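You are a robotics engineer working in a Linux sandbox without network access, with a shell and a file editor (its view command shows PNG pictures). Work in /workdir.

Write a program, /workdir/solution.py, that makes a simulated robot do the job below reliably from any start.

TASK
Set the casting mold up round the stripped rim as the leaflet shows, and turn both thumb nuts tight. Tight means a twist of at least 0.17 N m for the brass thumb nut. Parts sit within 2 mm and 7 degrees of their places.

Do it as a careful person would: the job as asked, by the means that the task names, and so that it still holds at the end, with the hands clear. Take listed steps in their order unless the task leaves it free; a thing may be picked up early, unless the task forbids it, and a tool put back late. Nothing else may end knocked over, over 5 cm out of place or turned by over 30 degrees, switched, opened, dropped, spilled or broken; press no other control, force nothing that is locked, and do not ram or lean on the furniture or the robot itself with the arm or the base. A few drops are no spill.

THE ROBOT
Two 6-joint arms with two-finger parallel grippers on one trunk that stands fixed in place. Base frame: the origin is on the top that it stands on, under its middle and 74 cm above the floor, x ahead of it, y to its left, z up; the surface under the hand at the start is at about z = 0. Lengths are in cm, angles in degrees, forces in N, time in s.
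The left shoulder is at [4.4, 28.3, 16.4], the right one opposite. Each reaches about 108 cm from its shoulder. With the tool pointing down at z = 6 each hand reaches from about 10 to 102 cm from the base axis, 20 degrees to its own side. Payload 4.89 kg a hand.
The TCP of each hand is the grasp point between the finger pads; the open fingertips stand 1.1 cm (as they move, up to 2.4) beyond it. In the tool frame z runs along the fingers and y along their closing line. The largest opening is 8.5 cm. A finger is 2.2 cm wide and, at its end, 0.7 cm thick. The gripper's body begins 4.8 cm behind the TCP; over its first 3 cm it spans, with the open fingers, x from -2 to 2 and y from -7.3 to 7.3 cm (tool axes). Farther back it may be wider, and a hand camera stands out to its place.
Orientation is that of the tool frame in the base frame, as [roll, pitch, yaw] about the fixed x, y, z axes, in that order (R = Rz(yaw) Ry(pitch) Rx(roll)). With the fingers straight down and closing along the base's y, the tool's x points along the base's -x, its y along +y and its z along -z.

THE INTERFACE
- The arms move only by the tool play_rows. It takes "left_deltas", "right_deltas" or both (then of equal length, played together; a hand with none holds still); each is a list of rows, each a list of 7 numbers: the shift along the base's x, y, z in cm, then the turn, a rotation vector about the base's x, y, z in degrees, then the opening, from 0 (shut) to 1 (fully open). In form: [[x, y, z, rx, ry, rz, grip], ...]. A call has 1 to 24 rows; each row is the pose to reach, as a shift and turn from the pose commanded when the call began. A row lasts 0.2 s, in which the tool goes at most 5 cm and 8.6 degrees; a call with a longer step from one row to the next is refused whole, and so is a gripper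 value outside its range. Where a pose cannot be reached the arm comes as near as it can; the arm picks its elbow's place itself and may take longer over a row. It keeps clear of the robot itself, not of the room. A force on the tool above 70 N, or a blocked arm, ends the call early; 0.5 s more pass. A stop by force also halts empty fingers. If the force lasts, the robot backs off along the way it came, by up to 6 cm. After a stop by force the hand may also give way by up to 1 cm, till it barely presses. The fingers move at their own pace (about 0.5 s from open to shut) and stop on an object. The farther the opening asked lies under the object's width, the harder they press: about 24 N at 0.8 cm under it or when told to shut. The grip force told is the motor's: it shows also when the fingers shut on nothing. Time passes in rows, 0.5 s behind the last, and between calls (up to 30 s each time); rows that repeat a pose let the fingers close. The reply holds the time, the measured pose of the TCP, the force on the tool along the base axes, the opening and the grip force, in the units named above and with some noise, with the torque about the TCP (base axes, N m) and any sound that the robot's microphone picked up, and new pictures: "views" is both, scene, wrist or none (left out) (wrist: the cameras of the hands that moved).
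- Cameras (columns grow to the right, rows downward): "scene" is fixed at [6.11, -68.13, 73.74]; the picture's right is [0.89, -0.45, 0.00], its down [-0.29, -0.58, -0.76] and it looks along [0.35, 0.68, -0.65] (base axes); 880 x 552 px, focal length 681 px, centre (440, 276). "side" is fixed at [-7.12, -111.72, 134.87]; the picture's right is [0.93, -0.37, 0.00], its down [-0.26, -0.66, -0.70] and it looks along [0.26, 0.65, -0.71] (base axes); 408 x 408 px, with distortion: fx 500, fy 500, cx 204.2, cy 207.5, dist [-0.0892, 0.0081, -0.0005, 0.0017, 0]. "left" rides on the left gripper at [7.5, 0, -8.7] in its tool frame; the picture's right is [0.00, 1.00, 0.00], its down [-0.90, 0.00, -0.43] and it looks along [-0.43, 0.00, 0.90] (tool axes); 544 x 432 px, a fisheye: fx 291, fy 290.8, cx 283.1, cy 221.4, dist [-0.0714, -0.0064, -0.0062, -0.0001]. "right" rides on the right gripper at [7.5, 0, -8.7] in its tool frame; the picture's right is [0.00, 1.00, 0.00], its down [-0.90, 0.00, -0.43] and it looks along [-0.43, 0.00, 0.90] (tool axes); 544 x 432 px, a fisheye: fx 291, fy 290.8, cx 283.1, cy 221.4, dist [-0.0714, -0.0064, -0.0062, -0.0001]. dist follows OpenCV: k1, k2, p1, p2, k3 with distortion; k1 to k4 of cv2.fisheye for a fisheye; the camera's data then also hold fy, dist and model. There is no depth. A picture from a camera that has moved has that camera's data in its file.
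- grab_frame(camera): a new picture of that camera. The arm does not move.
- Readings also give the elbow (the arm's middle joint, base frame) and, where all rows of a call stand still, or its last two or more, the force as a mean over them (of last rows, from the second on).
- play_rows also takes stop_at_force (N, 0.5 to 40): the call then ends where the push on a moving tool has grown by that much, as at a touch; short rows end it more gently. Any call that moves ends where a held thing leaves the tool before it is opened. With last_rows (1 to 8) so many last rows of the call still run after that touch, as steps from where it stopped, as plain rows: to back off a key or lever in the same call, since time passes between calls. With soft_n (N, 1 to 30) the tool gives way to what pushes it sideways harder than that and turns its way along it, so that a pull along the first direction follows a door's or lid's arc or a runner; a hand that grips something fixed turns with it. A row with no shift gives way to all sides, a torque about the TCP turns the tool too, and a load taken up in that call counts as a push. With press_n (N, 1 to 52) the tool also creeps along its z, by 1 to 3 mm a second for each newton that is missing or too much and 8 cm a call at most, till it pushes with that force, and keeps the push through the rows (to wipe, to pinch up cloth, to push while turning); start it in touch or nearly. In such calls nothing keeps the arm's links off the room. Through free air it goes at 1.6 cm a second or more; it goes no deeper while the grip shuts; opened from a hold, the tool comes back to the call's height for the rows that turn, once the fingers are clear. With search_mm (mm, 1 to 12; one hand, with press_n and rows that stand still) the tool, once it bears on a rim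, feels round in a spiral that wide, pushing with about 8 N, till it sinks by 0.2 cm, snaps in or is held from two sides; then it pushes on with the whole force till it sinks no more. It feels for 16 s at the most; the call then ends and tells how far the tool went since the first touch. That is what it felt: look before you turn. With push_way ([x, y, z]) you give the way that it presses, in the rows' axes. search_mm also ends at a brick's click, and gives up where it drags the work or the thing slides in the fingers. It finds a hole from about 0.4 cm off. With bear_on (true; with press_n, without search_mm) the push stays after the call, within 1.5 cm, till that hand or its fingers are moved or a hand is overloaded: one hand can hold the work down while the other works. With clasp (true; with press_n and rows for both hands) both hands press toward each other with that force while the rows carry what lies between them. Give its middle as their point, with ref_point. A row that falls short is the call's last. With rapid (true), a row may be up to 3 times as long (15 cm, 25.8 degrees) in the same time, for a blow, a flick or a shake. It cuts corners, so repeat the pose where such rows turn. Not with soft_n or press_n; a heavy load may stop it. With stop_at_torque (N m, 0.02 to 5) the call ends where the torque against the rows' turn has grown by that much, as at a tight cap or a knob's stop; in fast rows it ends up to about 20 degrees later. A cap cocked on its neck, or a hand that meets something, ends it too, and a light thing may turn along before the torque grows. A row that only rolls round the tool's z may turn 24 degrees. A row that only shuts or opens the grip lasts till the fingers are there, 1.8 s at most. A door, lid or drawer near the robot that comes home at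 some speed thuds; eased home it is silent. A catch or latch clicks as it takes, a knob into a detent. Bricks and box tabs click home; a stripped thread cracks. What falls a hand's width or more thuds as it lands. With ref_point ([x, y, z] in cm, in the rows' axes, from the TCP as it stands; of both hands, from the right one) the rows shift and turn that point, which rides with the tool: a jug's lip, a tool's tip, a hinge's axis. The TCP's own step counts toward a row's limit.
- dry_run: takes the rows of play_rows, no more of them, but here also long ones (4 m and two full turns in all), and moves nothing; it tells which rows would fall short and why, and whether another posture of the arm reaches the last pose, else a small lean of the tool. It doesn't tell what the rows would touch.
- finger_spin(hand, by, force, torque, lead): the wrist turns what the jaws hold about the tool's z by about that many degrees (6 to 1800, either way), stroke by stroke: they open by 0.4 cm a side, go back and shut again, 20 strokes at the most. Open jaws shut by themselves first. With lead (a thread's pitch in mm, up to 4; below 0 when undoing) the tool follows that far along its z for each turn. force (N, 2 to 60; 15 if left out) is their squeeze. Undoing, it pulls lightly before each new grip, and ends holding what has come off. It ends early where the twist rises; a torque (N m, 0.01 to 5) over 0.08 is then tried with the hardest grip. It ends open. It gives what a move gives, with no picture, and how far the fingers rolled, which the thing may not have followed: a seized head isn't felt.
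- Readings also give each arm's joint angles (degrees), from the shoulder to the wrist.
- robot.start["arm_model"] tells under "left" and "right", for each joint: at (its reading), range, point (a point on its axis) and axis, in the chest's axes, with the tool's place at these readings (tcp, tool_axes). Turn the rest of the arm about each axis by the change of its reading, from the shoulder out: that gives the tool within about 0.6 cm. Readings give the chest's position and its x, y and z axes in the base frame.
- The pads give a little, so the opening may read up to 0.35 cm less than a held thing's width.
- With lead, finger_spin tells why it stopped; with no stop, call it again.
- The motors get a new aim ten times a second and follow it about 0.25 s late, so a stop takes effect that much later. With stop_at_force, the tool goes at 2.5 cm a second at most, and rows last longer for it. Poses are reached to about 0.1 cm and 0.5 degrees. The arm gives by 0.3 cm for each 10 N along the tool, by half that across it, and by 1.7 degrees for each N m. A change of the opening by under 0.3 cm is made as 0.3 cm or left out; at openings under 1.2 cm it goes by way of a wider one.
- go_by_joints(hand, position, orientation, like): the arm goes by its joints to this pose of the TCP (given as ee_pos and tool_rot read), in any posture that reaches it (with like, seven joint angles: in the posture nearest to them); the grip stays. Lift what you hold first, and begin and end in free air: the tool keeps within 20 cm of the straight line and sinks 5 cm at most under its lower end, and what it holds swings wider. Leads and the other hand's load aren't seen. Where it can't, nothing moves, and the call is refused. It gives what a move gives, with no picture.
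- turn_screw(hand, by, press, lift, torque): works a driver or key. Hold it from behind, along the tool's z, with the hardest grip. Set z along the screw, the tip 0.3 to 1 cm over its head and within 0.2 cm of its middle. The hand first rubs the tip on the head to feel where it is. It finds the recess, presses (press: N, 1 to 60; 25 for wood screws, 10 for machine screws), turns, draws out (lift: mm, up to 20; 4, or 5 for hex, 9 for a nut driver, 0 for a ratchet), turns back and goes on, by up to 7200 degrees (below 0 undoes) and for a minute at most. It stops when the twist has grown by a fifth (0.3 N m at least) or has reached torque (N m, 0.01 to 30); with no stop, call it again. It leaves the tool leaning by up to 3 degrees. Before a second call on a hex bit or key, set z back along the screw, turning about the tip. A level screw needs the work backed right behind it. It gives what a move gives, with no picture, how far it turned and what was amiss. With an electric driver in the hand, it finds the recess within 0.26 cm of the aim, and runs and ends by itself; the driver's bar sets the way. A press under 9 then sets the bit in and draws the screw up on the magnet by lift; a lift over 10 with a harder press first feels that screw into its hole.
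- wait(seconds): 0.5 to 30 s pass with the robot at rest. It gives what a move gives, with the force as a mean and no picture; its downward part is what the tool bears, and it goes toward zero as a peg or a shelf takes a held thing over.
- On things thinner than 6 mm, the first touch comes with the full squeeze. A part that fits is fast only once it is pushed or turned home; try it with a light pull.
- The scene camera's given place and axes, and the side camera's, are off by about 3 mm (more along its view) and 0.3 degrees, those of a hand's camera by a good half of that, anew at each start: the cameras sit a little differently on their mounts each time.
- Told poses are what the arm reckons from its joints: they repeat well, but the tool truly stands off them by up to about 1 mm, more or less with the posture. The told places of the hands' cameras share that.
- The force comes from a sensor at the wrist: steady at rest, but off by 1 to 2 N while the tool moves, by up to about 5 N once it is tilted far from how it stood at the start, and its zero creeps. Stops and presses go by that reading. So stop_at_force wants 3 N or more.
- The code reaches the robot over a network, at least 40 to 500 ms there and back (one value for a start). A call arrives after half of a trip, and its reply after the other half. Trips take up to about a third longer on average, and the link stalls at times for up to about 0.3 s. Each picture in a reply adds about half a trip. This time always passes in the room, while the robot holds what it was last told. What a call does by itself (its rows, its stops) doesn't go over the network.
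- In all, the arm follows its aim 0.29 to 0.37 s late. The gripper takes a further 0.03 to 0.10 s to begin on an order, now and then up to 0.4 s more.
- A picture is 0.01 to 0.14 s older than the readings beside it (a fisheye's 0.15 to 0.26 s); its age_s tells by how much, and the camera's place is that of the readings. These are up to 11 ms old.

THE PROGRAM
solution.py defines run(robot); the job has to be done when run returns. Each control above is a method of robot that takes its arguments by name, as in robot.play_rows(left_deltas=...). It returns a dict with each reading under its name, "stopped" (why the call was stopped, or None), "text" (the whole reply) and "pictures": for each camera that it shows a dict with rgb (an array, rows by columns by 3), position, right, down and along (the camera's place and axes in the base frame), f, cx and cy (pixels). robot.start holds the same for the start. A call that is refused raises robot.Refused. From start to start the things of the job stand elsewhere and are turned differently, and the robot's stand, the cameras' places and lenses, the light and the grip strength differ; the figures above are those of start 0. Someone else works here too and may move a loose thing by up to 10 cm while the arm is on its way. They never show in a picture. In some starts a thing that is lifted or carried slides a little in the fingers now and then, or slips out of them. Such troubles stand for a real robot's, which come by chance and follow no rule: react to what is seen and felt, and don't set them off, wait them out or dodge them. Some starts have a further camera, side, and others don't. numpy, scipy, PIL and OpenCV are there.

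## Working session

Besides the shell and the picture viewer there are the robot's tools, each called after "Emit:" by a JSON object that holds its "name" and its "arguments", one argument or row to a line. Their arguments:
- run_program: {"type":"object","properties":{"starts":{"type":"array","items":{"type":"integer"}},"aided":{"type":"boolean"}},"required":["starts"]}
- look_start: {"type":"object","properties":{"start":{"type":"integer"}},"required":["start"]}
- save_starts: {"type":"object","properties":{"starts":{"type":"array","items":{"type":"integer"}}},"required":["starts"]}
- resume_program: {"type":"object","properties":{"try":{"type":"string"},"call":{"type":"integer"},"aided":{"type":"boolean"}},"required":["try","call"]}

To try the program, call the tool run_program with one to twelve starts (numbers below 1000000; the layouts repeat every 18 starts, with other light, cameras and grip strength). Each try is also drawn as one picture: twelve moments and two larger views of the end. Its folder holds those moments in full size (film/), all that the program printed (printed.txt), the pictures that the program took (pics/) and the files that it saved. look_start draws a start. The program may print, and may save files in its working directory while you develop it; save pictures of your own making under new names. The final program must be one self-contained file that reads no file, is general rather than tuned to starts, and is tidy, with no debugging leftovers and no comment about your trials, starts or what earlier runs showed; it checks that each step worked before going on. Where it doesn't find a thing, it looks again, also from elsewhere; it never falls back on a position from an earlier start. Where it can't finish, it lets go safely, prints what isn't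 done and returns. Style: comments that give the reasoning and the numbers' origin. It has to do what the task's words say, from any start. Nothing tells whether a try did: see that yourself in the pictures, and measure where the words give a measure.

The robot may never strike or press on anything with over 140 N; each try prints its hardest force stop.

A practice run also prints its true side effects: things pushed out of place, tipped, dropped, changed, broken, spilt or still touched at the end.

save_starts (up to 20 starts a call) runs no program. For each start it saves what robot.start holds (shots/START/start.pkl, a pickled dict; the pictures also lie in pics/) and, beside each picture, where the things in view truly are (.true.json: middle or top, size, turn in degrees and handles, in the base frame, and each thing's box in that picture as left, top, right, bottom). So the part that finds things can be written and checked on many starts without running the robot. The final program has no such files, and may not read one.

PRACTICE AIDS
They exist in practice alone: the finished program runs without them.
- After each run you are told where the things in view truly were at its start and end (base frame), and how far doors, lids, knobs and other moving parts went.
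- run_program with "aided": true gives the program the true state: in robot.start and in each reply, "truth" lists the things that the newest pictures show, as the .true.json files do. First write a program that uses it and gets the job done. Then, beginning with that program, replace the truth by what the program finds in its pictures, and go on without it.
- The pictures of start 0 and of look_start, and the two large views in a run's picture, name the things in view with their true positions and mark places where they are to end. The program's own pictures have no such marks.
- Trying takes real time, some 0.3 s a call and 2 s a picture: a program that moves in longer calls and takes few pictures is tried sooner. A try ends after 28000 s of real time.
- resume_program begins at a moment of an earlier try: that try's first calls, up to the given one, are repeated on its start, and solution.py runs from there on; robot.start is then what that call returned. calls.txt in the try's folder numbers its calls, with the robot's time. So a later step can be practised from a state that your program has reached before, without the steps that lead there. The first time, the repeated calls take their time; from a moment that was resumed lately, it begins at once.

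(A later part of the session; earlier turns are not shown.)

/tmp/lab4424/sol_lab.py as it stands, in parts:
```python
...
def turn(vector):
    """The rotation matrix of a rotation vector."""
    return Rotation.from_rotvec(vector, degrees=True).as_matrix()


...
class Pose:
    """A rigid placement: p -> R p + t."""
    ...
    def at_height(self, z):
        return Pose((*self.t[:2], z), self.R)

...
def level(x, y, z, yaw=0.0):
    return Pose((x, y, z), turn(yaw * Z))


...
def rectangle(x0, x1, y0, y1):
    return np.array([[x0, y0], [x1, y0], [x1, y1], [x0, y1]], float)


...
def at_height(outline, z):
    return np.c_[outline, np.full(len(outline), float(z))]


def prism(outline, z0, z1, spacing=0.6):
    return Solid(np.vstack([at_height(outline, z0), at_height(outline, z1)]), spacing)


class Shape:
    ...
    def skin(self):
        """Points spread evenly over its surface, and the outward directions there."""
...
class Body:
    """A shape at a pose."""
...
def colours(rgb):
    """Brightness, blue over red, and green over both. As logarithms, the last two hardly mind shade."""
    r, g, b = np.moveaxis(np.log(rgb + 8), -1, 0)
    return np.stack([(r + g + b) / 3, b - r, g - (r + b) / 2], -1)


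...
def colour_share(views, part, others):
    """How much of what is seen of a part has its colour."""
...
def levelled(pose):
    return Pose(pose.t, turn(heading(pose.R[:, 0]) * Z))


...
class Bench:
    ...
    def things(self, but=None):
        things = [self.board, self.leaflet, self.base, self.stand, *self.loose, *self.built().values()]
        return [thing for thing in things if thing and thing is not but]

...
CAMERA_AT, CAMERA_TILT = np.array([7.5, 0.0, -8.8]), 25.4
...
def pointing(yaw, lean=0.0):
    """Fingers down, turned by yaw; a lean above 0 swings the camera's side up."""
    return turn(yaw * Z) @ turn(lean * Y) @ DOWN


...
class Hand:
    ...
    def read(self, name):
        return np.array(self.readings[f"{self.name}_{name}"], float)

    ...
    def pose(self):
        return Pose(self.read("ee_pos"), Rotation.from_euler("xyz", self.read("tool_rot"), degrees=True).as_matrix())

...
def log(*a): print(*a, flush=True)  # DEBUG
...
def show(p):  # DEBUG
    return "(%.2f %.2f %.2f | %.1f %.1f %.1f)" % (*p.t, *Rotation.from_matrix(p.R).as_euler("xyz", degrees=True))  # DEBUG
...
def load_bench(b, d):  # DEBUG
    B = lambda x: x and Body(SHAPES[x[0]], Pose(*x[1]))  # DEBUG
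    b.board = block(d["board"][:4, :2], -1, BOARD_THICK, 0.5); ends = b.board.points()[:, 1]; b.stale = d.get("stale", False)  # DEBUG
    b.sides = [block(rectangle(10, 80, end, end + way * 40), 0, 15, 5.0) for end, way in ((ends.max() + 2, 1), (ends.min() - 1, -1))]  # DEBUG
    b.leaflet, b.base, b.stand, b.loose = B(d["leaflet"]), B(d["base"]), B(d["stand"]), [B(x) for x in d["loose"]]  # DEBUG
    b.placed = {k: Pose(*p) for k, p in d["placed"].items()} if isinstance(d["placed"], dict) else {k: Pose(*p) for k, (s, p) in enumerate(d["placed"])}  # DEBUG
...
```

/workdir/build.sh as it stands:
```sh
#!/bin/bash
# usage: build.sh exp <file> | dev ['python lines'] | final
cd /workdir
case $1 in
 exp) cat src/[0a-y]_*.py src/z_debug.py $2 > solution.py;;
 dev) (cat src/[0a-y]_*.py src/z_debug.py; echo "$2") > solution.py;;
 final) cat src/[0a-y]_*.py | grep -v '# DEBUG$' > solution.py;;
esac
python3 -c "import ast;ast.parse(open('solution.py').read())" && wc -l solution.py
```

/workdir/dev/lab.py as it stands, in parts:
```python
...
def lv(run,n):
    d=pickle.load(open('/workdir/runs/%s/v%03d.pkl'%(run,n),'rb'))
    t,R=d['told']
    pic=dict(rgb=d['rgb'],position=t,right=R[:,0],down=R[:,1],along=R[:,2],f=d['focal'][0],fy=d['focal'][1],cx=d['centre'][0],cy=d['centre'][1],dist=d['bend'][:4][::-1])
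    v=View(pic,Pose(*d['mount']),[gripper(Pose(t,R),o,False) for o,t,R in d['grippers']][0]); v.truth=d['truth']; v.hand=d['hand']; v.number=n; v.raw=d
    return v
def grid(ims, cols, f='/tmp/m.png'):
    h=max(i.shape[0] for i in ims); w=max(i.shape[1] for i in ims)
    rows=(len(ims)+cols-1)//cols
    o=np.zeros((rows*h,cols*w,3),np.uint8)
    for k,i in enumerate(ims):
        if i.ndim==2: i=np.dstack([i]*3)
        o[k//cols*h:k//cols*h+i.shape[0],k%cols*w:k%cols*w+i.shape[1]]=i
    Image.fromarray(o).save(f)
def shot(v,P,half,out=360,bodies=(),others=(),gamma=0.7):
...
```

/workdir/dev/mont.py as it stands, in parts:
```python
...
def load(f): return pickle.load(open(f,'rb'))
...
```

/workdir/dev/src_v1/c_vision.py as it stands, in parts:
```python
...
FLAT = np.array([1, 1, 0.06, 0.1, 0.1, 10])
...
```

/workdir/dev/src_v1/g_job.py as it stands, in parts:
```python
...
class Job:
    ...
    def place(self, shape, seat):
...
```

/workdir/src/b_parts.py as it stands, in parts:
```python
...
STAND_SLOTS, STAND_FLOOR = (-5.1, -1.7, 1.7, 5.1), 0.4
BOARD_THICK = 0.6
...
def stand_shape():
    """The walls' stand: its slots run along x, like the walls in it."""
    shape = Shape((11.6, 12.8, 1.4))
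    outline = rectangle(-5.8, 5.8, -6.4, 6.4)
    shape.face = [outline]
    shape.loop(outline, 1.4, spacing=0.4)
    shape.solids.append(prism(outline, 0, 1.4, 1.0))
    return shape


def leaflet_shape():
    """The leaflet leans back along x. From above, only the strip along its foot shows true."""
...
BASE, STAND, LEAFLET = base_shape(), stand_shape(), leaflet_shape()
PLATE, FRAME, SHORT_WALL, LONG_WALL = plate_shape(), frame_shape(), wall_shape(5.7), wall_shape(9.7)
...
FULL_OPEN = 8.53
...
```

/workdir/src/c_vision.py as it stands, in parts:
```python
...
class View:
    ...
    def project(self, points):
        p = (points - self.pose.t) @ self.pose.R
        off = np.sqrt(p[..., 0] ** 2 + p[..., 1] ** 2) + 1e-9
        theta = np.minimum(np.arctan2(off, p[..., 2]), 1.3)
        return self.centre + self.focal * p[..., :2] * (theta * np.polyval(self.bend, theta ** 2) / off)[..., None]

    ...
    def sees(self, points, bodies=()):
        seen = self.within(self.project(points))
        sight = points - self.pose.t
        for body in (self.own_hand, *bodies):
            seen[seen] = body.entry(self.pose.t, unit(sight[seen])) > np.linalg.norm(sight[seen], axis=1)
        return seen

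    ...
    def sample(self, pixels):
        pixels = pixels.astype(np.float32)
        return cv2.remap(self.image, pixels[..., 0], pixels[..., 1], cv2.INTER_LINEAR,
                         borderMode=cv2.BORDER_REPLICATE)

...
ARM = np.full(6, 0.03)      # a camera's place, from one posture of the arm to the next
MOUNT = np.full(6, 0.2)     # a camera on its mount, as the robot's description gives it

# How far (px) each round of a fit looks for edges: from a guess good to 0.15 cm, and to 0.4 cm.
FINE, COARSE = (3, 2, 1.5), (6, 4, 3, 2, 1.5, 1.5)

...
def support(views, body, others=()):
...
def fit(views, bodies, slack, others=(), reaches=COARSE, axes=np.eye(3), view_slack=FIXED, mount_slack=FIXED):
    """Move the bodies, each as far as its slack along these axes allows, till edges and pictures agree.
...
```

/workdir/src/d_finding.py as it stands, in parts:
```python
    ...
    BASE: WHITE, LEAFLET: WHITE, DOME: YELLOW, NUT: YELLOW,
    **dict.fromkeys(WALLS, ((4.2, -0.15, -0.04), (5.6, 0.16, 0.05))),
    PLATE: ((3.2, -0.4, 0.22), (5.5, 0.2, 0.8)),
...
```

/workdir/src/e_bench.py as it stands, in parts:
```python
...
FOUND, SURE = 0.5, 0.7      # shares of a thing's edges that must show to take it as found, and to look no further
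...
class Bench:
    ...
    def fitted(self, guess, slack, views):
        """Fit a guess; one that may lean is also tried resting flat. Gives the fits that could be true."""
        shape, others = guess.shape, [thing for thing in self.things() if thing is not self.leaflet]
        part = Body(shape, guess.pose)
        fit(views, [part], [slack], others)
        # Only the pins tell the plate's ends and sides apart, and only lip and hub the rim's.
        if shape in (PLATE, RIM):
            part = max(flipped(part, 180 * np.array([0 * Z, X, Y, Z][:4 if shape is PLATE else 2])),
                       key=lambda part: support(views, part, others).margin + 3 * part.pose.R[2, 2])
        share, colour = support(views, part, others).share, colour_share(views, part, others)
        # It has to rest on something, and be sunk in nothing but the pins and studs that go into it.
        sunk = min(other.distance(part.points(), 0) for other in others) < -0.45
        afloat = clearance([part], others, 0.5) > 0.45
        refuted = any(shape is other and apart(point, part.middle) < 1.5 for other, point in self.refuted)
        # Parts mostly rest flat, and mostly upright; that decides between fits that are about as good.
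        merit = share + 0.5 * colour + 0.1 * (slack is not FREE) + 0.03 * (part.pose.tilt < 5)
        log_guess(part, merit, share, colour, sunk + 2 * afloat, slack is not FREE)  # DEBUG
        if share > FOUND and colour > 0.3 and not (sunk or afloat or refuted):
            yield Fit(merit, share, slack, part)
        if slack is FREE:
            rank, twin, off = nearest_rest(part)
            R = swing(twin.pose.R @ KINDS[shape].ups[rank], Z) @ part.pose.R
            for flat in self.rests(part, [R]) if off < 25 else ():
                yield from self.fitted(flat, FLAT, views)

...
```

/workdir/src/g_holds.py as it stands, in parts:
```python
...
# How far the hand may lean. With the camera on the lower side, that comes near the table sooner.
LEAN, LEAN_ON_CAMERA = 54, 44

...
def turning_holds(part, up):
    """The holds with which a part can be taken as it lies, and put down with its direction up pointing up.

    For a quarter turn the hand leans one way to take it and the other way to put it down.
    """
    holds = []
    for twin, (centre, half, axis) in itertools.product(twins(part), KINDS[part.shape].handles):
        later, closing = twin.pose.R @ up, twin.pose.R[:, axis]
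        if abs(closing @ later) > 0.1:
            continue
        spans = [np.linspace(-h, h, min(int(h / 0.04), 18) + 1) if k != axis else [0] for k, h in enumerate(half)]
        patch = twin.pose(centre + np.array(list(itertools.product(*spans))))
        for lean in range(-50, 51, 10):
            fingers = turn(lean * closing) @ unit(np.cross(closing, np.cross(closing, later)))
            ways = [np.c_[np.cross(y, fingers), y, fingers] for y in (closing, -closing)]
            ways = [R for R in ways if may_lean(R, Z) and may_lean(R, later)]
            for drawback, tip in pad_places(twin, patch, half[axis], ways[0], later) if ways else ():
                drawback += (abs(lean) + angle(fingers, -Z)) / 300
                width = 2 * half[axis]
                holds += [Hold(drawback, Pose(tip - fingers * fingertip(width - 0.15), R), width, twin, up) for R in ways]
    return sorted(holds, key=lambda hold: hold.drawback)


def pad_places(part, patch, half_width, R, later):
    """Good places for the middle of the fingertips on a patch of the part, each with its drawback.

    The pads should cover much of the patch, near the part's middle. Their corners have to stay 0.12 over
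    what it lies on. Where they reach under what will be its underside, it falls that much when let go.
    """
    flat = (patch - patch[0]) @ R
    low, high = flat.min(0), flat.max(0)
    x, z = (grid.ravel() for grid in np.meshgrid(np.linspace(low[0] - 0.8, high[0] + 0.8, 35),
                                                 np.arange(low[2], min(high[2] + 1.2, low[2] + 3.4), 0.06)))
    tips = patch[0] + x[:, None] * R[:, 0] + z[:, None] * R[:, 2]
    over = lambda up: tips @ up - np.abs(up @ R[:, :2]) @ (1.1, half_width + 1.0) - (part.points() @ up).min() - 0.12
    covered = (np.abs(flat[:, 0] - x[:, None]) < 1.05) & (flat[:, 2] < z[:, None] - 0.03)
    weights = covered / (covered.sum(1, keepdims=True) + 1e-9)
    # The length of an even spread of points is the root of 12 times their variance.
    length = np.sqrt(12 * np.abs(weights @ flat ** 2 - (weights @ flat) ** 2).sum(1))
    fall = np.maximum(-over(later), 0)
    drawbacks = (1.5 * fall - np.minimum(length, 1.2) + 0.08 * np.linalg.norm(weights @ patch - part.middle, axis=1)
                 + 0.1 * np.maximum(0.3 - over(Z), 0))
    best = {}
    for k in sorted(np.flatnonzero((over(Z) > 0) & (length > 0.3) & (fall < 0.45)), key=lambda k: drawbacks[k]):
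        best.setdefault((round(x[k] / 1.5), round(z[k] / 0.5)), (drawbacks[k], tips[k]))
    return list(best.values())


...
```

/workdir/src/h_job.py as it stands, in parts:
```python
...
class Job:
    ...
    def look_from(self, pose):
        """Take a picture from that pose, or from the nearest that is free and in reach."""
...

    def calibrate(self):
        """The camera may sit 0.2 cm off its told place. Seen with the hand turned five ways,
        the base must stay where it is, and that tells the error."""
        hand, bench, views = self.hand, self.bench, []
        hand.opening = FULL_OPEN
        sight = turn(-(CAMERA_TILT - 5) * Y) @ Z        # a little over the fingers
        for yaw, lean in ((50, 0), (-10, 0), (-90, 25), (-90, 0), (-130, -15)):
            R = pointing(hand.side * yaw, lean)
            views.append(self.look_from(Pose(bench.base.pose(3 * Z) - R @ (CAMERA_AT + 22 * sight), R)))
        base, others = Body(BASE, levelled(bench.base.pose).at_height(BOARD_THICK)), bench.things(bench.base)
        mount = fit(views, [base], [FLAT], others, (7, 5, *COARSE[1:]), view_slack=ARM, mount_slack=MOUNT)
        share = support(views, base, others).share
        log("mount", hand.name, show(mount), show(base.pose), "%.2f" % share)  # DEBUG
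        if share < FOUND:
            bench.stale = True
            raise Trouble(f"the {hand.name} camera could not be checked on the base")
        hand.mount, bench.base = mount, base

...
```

```bash
cd /workdir; python3 - <<'E'
import re
s=open('src/b_parts.py').read()
s=s.replace("""    shape.solids.append(prism(outline, 0, 1.4, 1.0))
    return shape


def leaflet""","""    shape.solids.append(prism(outline, 0, STAND_FLOOR, 1.0))
    ends = [-6.4, *(y + side for y in STAND_SLOTS for side in (-0.3, 0.3)), 6.4]
    shape.solids += [prism(rectangle(-5.8, 5.8, *rib), 0, 1.4, 1.0) for rib in zip(ends[::2], ends[1::2])]
    return shape


def leaflet""")
open('src/b_parts.py','w').write(s)
s=open('src/h_job.py').read()
a=s.index("    def calibrate(self):"); b=s.index("        share = support(views, base, others).share\n        log(\"mount\"")
s=s[:a]+'''    def calibrate(self):
        """The camera may sit 0.2 cm off its told place. Seen with the hand turned five ways, the base must stay
        where it is, and that tells the error. Each picture is fitted before the next, so none starts far off."""
        hand, bench, views, mount = self.hand, self.bench, [], Pose()
        hand.opening = FULL_OPEN
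        base, others = Body(BASE, bench.base.pose), bench.things(bench.base)
        sight = turn(-(CAMERA_TILT - 5) * Y) @ Z        # a little over the fingers
        for yaw, lean in ((0, 0), (50, 0), (-60, 0), (-90, 25), (-130, -15)):
            R = pointing(hand.side * yaw, lean)
            views.append(self.look_from(Pose(base.pose(3 * Z) - R @ (CAMERA_AT + 22 * sight), R)))
            for view in views:
                view.pose = view.told @ mount
            # The board's height is known, and tells how far the camera sits along its view.
            base.pose = levelled(base.pose).at_height(BOARD_THICK)
            mount = mount @ fit(views, [base], [FLAT * (1, 1, 0.02, 1, 1, 1)], others, WIDE,
                                view_slack=ARM, mount_slack=MOUNT)
'''+s[b:]
open('src/h_job.py','w').write(s)
s=open('src/c_vision.py').read()
s=s.replace("""from a guess good to 0.15 cm, and to 0.4 cm.
FINE, COARSE = (3, 2, 1.5), (6, 4, 3, 2, 1.5, 1.5)""","""from a guess good to 0.15 cm, to 0.4 cm and to 0.8 cm.
FINE, COARSE, WIDE = (3, 2, 1.5), (6, 4, 3, 2, 1.5, 1.5), (12, 10, 8, 6, 4, 3, 2, 1.5, 1.5)""")
open('src/c_vision.py','w').write(s)
E
cat > dev/l42.py <<'E'
from lab import *
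run='018_start5'; b=Bench(); load_bench(b,pickle.load(open('../runs/%s/state_096.pkl'%run,'rb')))
vs=[lv(run,n) for n in range(97,103)]
w=Body(SHORT_WALL,level(25.2,22.55,1.0,-90)); oth=[t for t in b.things() if t.shape is not SHORT_WALL]
fit(vs[:3],[w],[FLAT],oth); print(show(w.pose),support(vs[:3],w,oth).share,colour_share(vs[:3],w,oth))
for v in vs:
    P=w.pose(w.shape.skin[0]); s=v.sees(P,(w,*oth)); c=colours(v.sample(v.project(P[None]))[0])[s]; print(np.percentile(c,(10,50,90),axis=0).round(2).T.tolist())
grid([shot(v,w.middle,110,400,[w],oth,1) for v in vs],3)
E
cd dev; python3 l42.py
```

```text
(25.18 22.66 1.10 | 0.0 -0.0 -90.1) 0.8692098092643051 0.3483020907007092
[[4.17, 4.59, 5.38], [-0.63, -0.56, -0.03], [-0.01, 0.02, 0.03]]
[[4.29, 4.62, 4.75], [-0.31, -0.21, -0.18], [-0.0, 0.01, 0.02]]
[[4.56, 5.12, 5.34], [-0.46, -0.33, -0.16], [-0.01, 0.01, 0.02]]
[[4.15, 4.41, 4.82], [-0.38, -0.31, -0.22], [0.0, 0.01, 0.02]]
[[4.4, 4.83, 5.49], [-0.33, -0.24, -0.09], [-0.03, -0.02, -0.01]]
[[4.81, 5.19, 5.42], [-0.36, -0.22, -0.11], [-0.02, -0.0, 0.01]]
```

View /tmp/m.png

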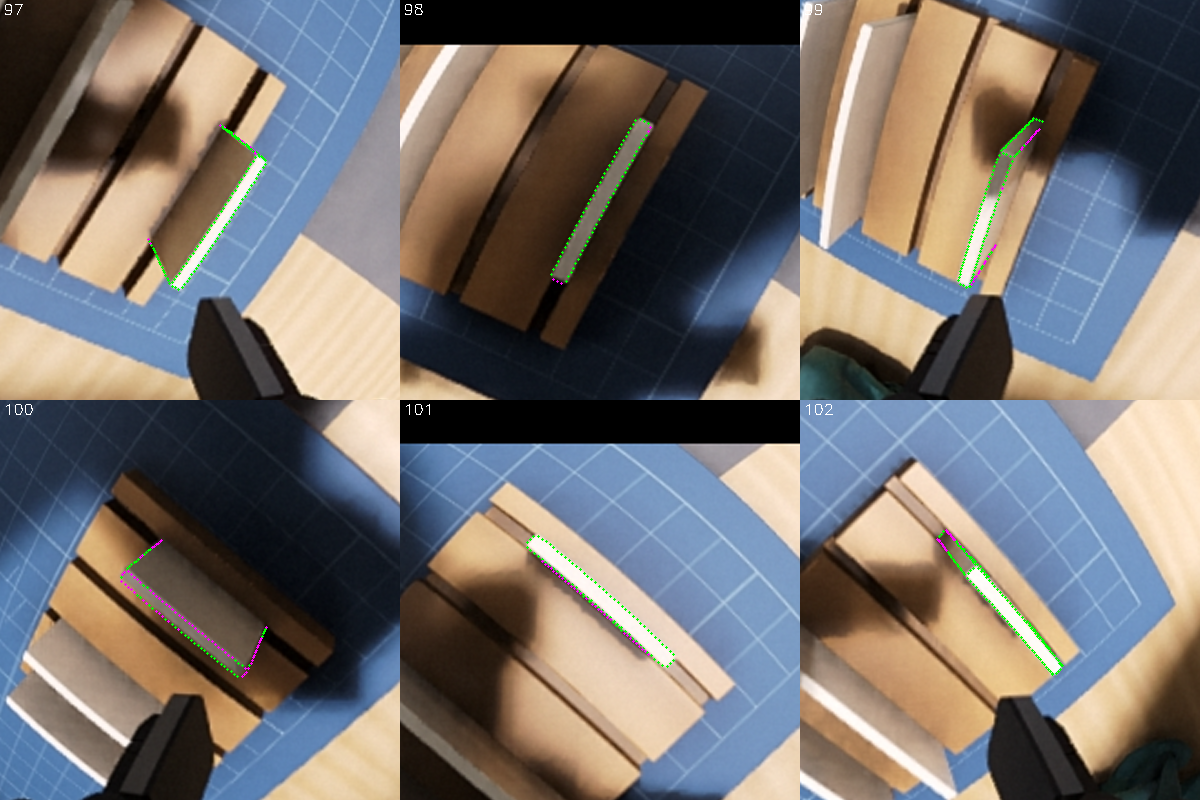

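```bash
cd /workdir; python3 - <<'E'
s=open('src/e_bench.py').read()
s=s.replace("""        if share > FOUND and colour > 0.3 and not (sunk or afloat or refuted):""","""        # White takes on the tint of what is near it, so clear edges may make up for the colour.
        if share > max(FOUND, SURE - 0.6 * colour) and not (sunk or afloat or refuted):""")
open('src/e_bench.py','w').write(s)
s=open('src/d_finding.py').read()
s=s.replace("((4.2, -0.15, -0.04), (5.6, 0.16, 0.05))","((4.2, -0.2, -0.04), (5.6, 0.16, 0.05))")
open('src/d_finding.py','w').write(s)
s=open('src/g_holds.py').read()
s=s.replace("LEAN, LEAN_ON_CAMERA = 54, 44","LEAN, LEAN_ON_CAMERA = 56, 46").replace("for lean in range(-50, 51, 10):","for lean in (-55, -45, *range(-40, 41, 10), 45, 55):")
s=s.replace("np.linspace(low[0] - 0.8, high[0] + 0.8, 35)","np.linspace(low[0] - 0.9, high[0] + 0.9, 37)")
open('src/g_holds.py','w').write(s)
E
cat dev/l38.py
```

```text
from lab import *
from l32 import CASES
import time
start=pickle.load(open('../shots/5/start.pkl','rb'))
class Mock:
    Refused=KeyError
    def __init__(s): s.start=dict(start); s.r=dict(start); s.n=0
    def dry_run(s,**k): s.n+=1; return {'text':'ok'}
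    def play_rows(s,**k):
        name='left' if 'left_deltas' in k else 'right'; rows=k[name+'_deltas']; h=job.hand
        prev=[0]*6
        for r in rows:
            assert np.linalg.norm(np.array(r[:3])-prev[:3])<5 and np.linalg.norm(turn_vector(turn(r[3:6])@turn(prev[3:6]).T))<8.6,(prev,r); prev=r
        r=rows[-1]; p=Pose(h.aim.t+r[:3],turn(r[3:6])@h.aim.R)
        w=r[6]*FULL_OPEN; w=max(w,s.width) if s.width else w
        return {name+'_ee_pos':p.t,name+'_tool_rot':Rotation.from_matrix(p.R).as_euler('xyz',degrees=True),name+'_width':w,'stopped':None,'text':'','clock':0}
CONFIG['quiet']=1
extra={}
os.chdir('/tmp')
for run,n,shape,P in CASES+[('016_start2',54,PLATE,'flip'),('016_start4',27,NUT,'flip'),('016_start4',27,CONE,'flip'),('016_start4',27,CONE,'lie')]:
    rob=Mock(); rob.width=0; job=Job(rob); b=job.bench; load_bench(b,pickle.load(open('/workdir/runs/%s/drop_%d.pkl'%(run,n),'rb')))
    job.hand.aim=Pose((32,0,16),pointing(0)); job.hand.opening=FULL_OPEN
    if isinstance(P,str): part=resting(shape,turn(30*Z)@turn((180 if P=='flip' else 80)*Y),np.array((26,2,0.)),0.6)
    else:
        part=b.find(shape,[lv(run,n+k) for k in (1,2,3)],around(P,12))
    b.loose.append(part); print('---',run,n,KINDS[shape].name,'tilt %.0f'%part.pose.tilt)
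    for k in range(4):
        t0=time.time(); rob.n=0
        try:
            hold,opening=job.choose_hold(part)
            print('   hold up',hold.up is not None and hold.up.round(1),'w',hold.width,opening,'draw %.2f lean %.0f cam %.0f'%(hold.drawback,angle(hold.tool.R[:,2],-Z),angle(hold.tool.R[:,0],Z)-90),'t %.1f'%(time.time()-t0),end='')
            if hold.up is None: print(); break
            rob.width=hold.width; S.log=lambda *a:print(*a,end='') if 'put' in a[0] else 0
            job.pick(part,hold,opening); job.put_down(hold.up); rob.width=0; part=b.loose[-1]; part.pose=part.pose.shifted(0.3*Z); print(' t %.1f'%(time.time()-t0),'dry',rob.n)
        except Trouble as e: print('TROUBLE',e,'t %.1f'%(time.time()-t0)); break
```

```bash
cd /workdir/dev; time python3 l38.py 2>&1 | sed 's/tool ([^)]*)//' | cut -c1-190
```

```text
/workdir/dev/l38.py:34: UserWarning: Gimbal lock detected. Setting third angle to zero since it is not possible to uniquely determine all angles.
  job.pick(part,hold,opening); job.put_down(hold.up); rob.width=0; part=b.loose[-1]; part.pose=part.pose.shifted(0.3*Z); print(' t %.1f'%(time.time()-t0),'dry',rob.n)
--- 016_start2 40 short wall tilt 0
   hold up False w 5.7 6.7 draw 0.00 lean 0 cam 0 t 0.0
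--- 016_start2 47 long wall tilt 89
   hold up [0. 1. 0.] w 4.4 5.4 draw -1.16 lean 8 cam 8 t 4.3  put down (42.89 12.37 0.85 | 90.0 -0.0 106.7)  picky True t 4.6 dry 3
   hold up [1. 0. 0.] w 4.4 5.4 draw -0.54 lean 35 cam 35 t 0.6  put down (44.37 15.11 5.45 | 106.7 -90.0 0.0)  picky True t 1.2 dry 3
   hold up [0. 0. 1.] w 0.5 1.5 draw -0.72 lean 45 cam 45 t 0.5  put down (45.00 17.00 0.60 | -0.0 -0.0 -73.3)  picky True t 0.8 dry 3
   hold up False w 0.5 1.5 draw 0.00 lean 0 cam 0 t 0.0
--- 016_start2 54 short wall tilt 90
   hold up [0. 0. 1.] w 5.7 6.7 draw -0.27 lean 35 cam 35 t 0.5  put down (22.00 2.00 0.60 | 0.0 -0.0 -62.8)  picky True t 0.7 dry 3
   hold up False w 5.7 6.7 draw 0.00 lean 0 cam 0 t 0.0
--- 016_start2 70 frame tilt 34
   hold up False w 8.2 8.53 draw 0.00 lean 34 cam -34 t 0.0
--- 016_start4 20 dome tilt 93
   hold up [ 1.   0.  -0.1] w 1.4 2.4 draw -1.12 lean 10 cam -10 t 0.8  put down (24.54 -1.66 1.35 | -180.0 -87.0 55.2)  picky True t 1.2 dry 4
   hold up [0. 0. 1.] w 1.4 2.4 draw 0.45 lean 38 cam 38 t 0.2  put down (25.00 0.00 0.60 | 0.0 0.0 25.2)  picky True t 0.4 dry 3
   hold up False w 1.4 2.4 draw 0.00 lean 0 cam -0 t 0.2
--- 016_start4 27 dome tilt 93
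   hold up [0. 0. 1.] w 1.4 2.4 draw 0.34 lean 53 cam -53 t 0.1  put down (25.00 2.00 0.60 | -0.0 0.0 42.7)  picky True t 0.4 dry 3
   hold up False w 1.4 2.4 draw 0.00 lean 0 cam -0 t 0.2
--- 016_start4 34 rim tilt 90
   hold up [0. 0. 1.] w 3.5 4.5 draw -0.88 lean 45 cam -45 t 0.4  put down (25.00 -15.00 0.60 | 0.0 -0.0 90.3)  picky True t 0.6 dry 3
   hold up False w 3.5 4.5 draw 0.00 lean 0 cam 0 t 0.2
--- 016_start4 41 cone tilt 0
   hold up False w 2.4 3.4 draw 0.00 lean 0 cam -0 t 0.2
--- 016_start4 48 nut tilt 90
   hold up [0. 0. 1.] w 2.4 3.4 draw -0.23 lean 45 cam -45 t 4.6  put down (25.00 3.00 0.60 | 0.0 0.0 57.0)  picky True t 5.0 dry 3
   hold up False w 2.4 3.4 draw 0.00 lean 0 cam 0 t 0.2
--- 016_start4 55 nut tilt 0
   hold up False w 2.4 3.4 draw 0.00 lean 0 cam 0 t 0.4
--- 016_start4 62 short wall tilt 0
   hold up False w 5.7 6.7 draw 0.00 lean 0 cam -0 t 0.0
--- 016_start4 69 long wall tilt 0
   hold up False w 0.5 1.5 draw 0.00 lean 0 cam 0 t 0.0
--- 016_start4 76 short wall tilt 180
   hold up [0. 0. 1.] w 0.5 1.5 draw -1.15 lean 0 cam -0 t 1.2  put down (45.00 13.00 0.60 | -0.0 -0.0 -90.7)  picky True t 1.3 dry 3
   hold up False w 5.7 6.7 draw 0.00 lean 0 cam -0 t 0.0
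--- 016_start2 54 plate tilt 180
   hold up [1. 0. 0.] w 5.9 6.9 draw -0.88 lean 35 cam 35 t 0.3  put down (25.52 4.30 5.55 | 30.0 -90.0 0.0)  picky True t 0.6 dry 3
   hold up [0. 0. 1.] w 5.9 6.9 draw -0.86 lean 45 cam 45 t 0.3  put down (23.00 3.00 0.60 | 0.0 0.0 -150.0)  picky True t 0.5 dry 3
   hold up False w 5.9 6.9 draw 0.00 lean 0 cam 0 t 0.0
--- 016_start4 27 nut tilt 180
   hold up [1. 0. 0.] w 2.4 3.4 draw -0.17 lean 50 cam -50 t 0.7  put down (24.39 1.65 1.82 | -150.0 -90.0 0.0)  picky True t 1.0 dry 3
   hold up [0. 0. 1.] w 2.4 3.4 draw -0.64 lean 35 cam 35 t 0.5  put down (25.00 2.00 0.60 | 0.0 0.0 -150.0)  picky True t 0.7 dry 3
   hold up False w 2.4 3.4 draw 0.00 lean 0 cam 0 t 0.2
--- 016_start4 27 cone tilt 180
   hold up [1.  0.  0.2] w 2.4 3.4 draw 0.34 lean 55 cam -55 t 1.0  put down (23.48 1.41 1.37 | 0.0 -80.0 165.0)  picky True t 1.3 dry 3
   hold up [0. 0. 1.] w 2.4 3.4 draw -0.51 lean 35 cam -35 t 0.6  put down (25.00 1.00 0.60 | 0.0 0.0 165.0)  picky True t 0.7 dry 3
   hold up False w 2.4 3.4 draw 0.00 lean 0 cam -0 t 0.2
--- 016_start4 27 cone tilt 80
   hold up [0. 0. 1.] w 2.4 3.4 draw -0.51 lean 40 cam -40 t 0.5  put down (25.00 2.00 0.60 | 0.0 -0.0 -150.0)  picky True t 0.7 dry 3
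   hold up False w 2.4 3.4 draw 0.00 lean 0 cam -0 t 0.2
real	1m1.086s
user	1m0.442s
sys	0m0.612s
```

```bash
cd /workdir; ./build.sh dev
```

```text
1808 solution.py
```

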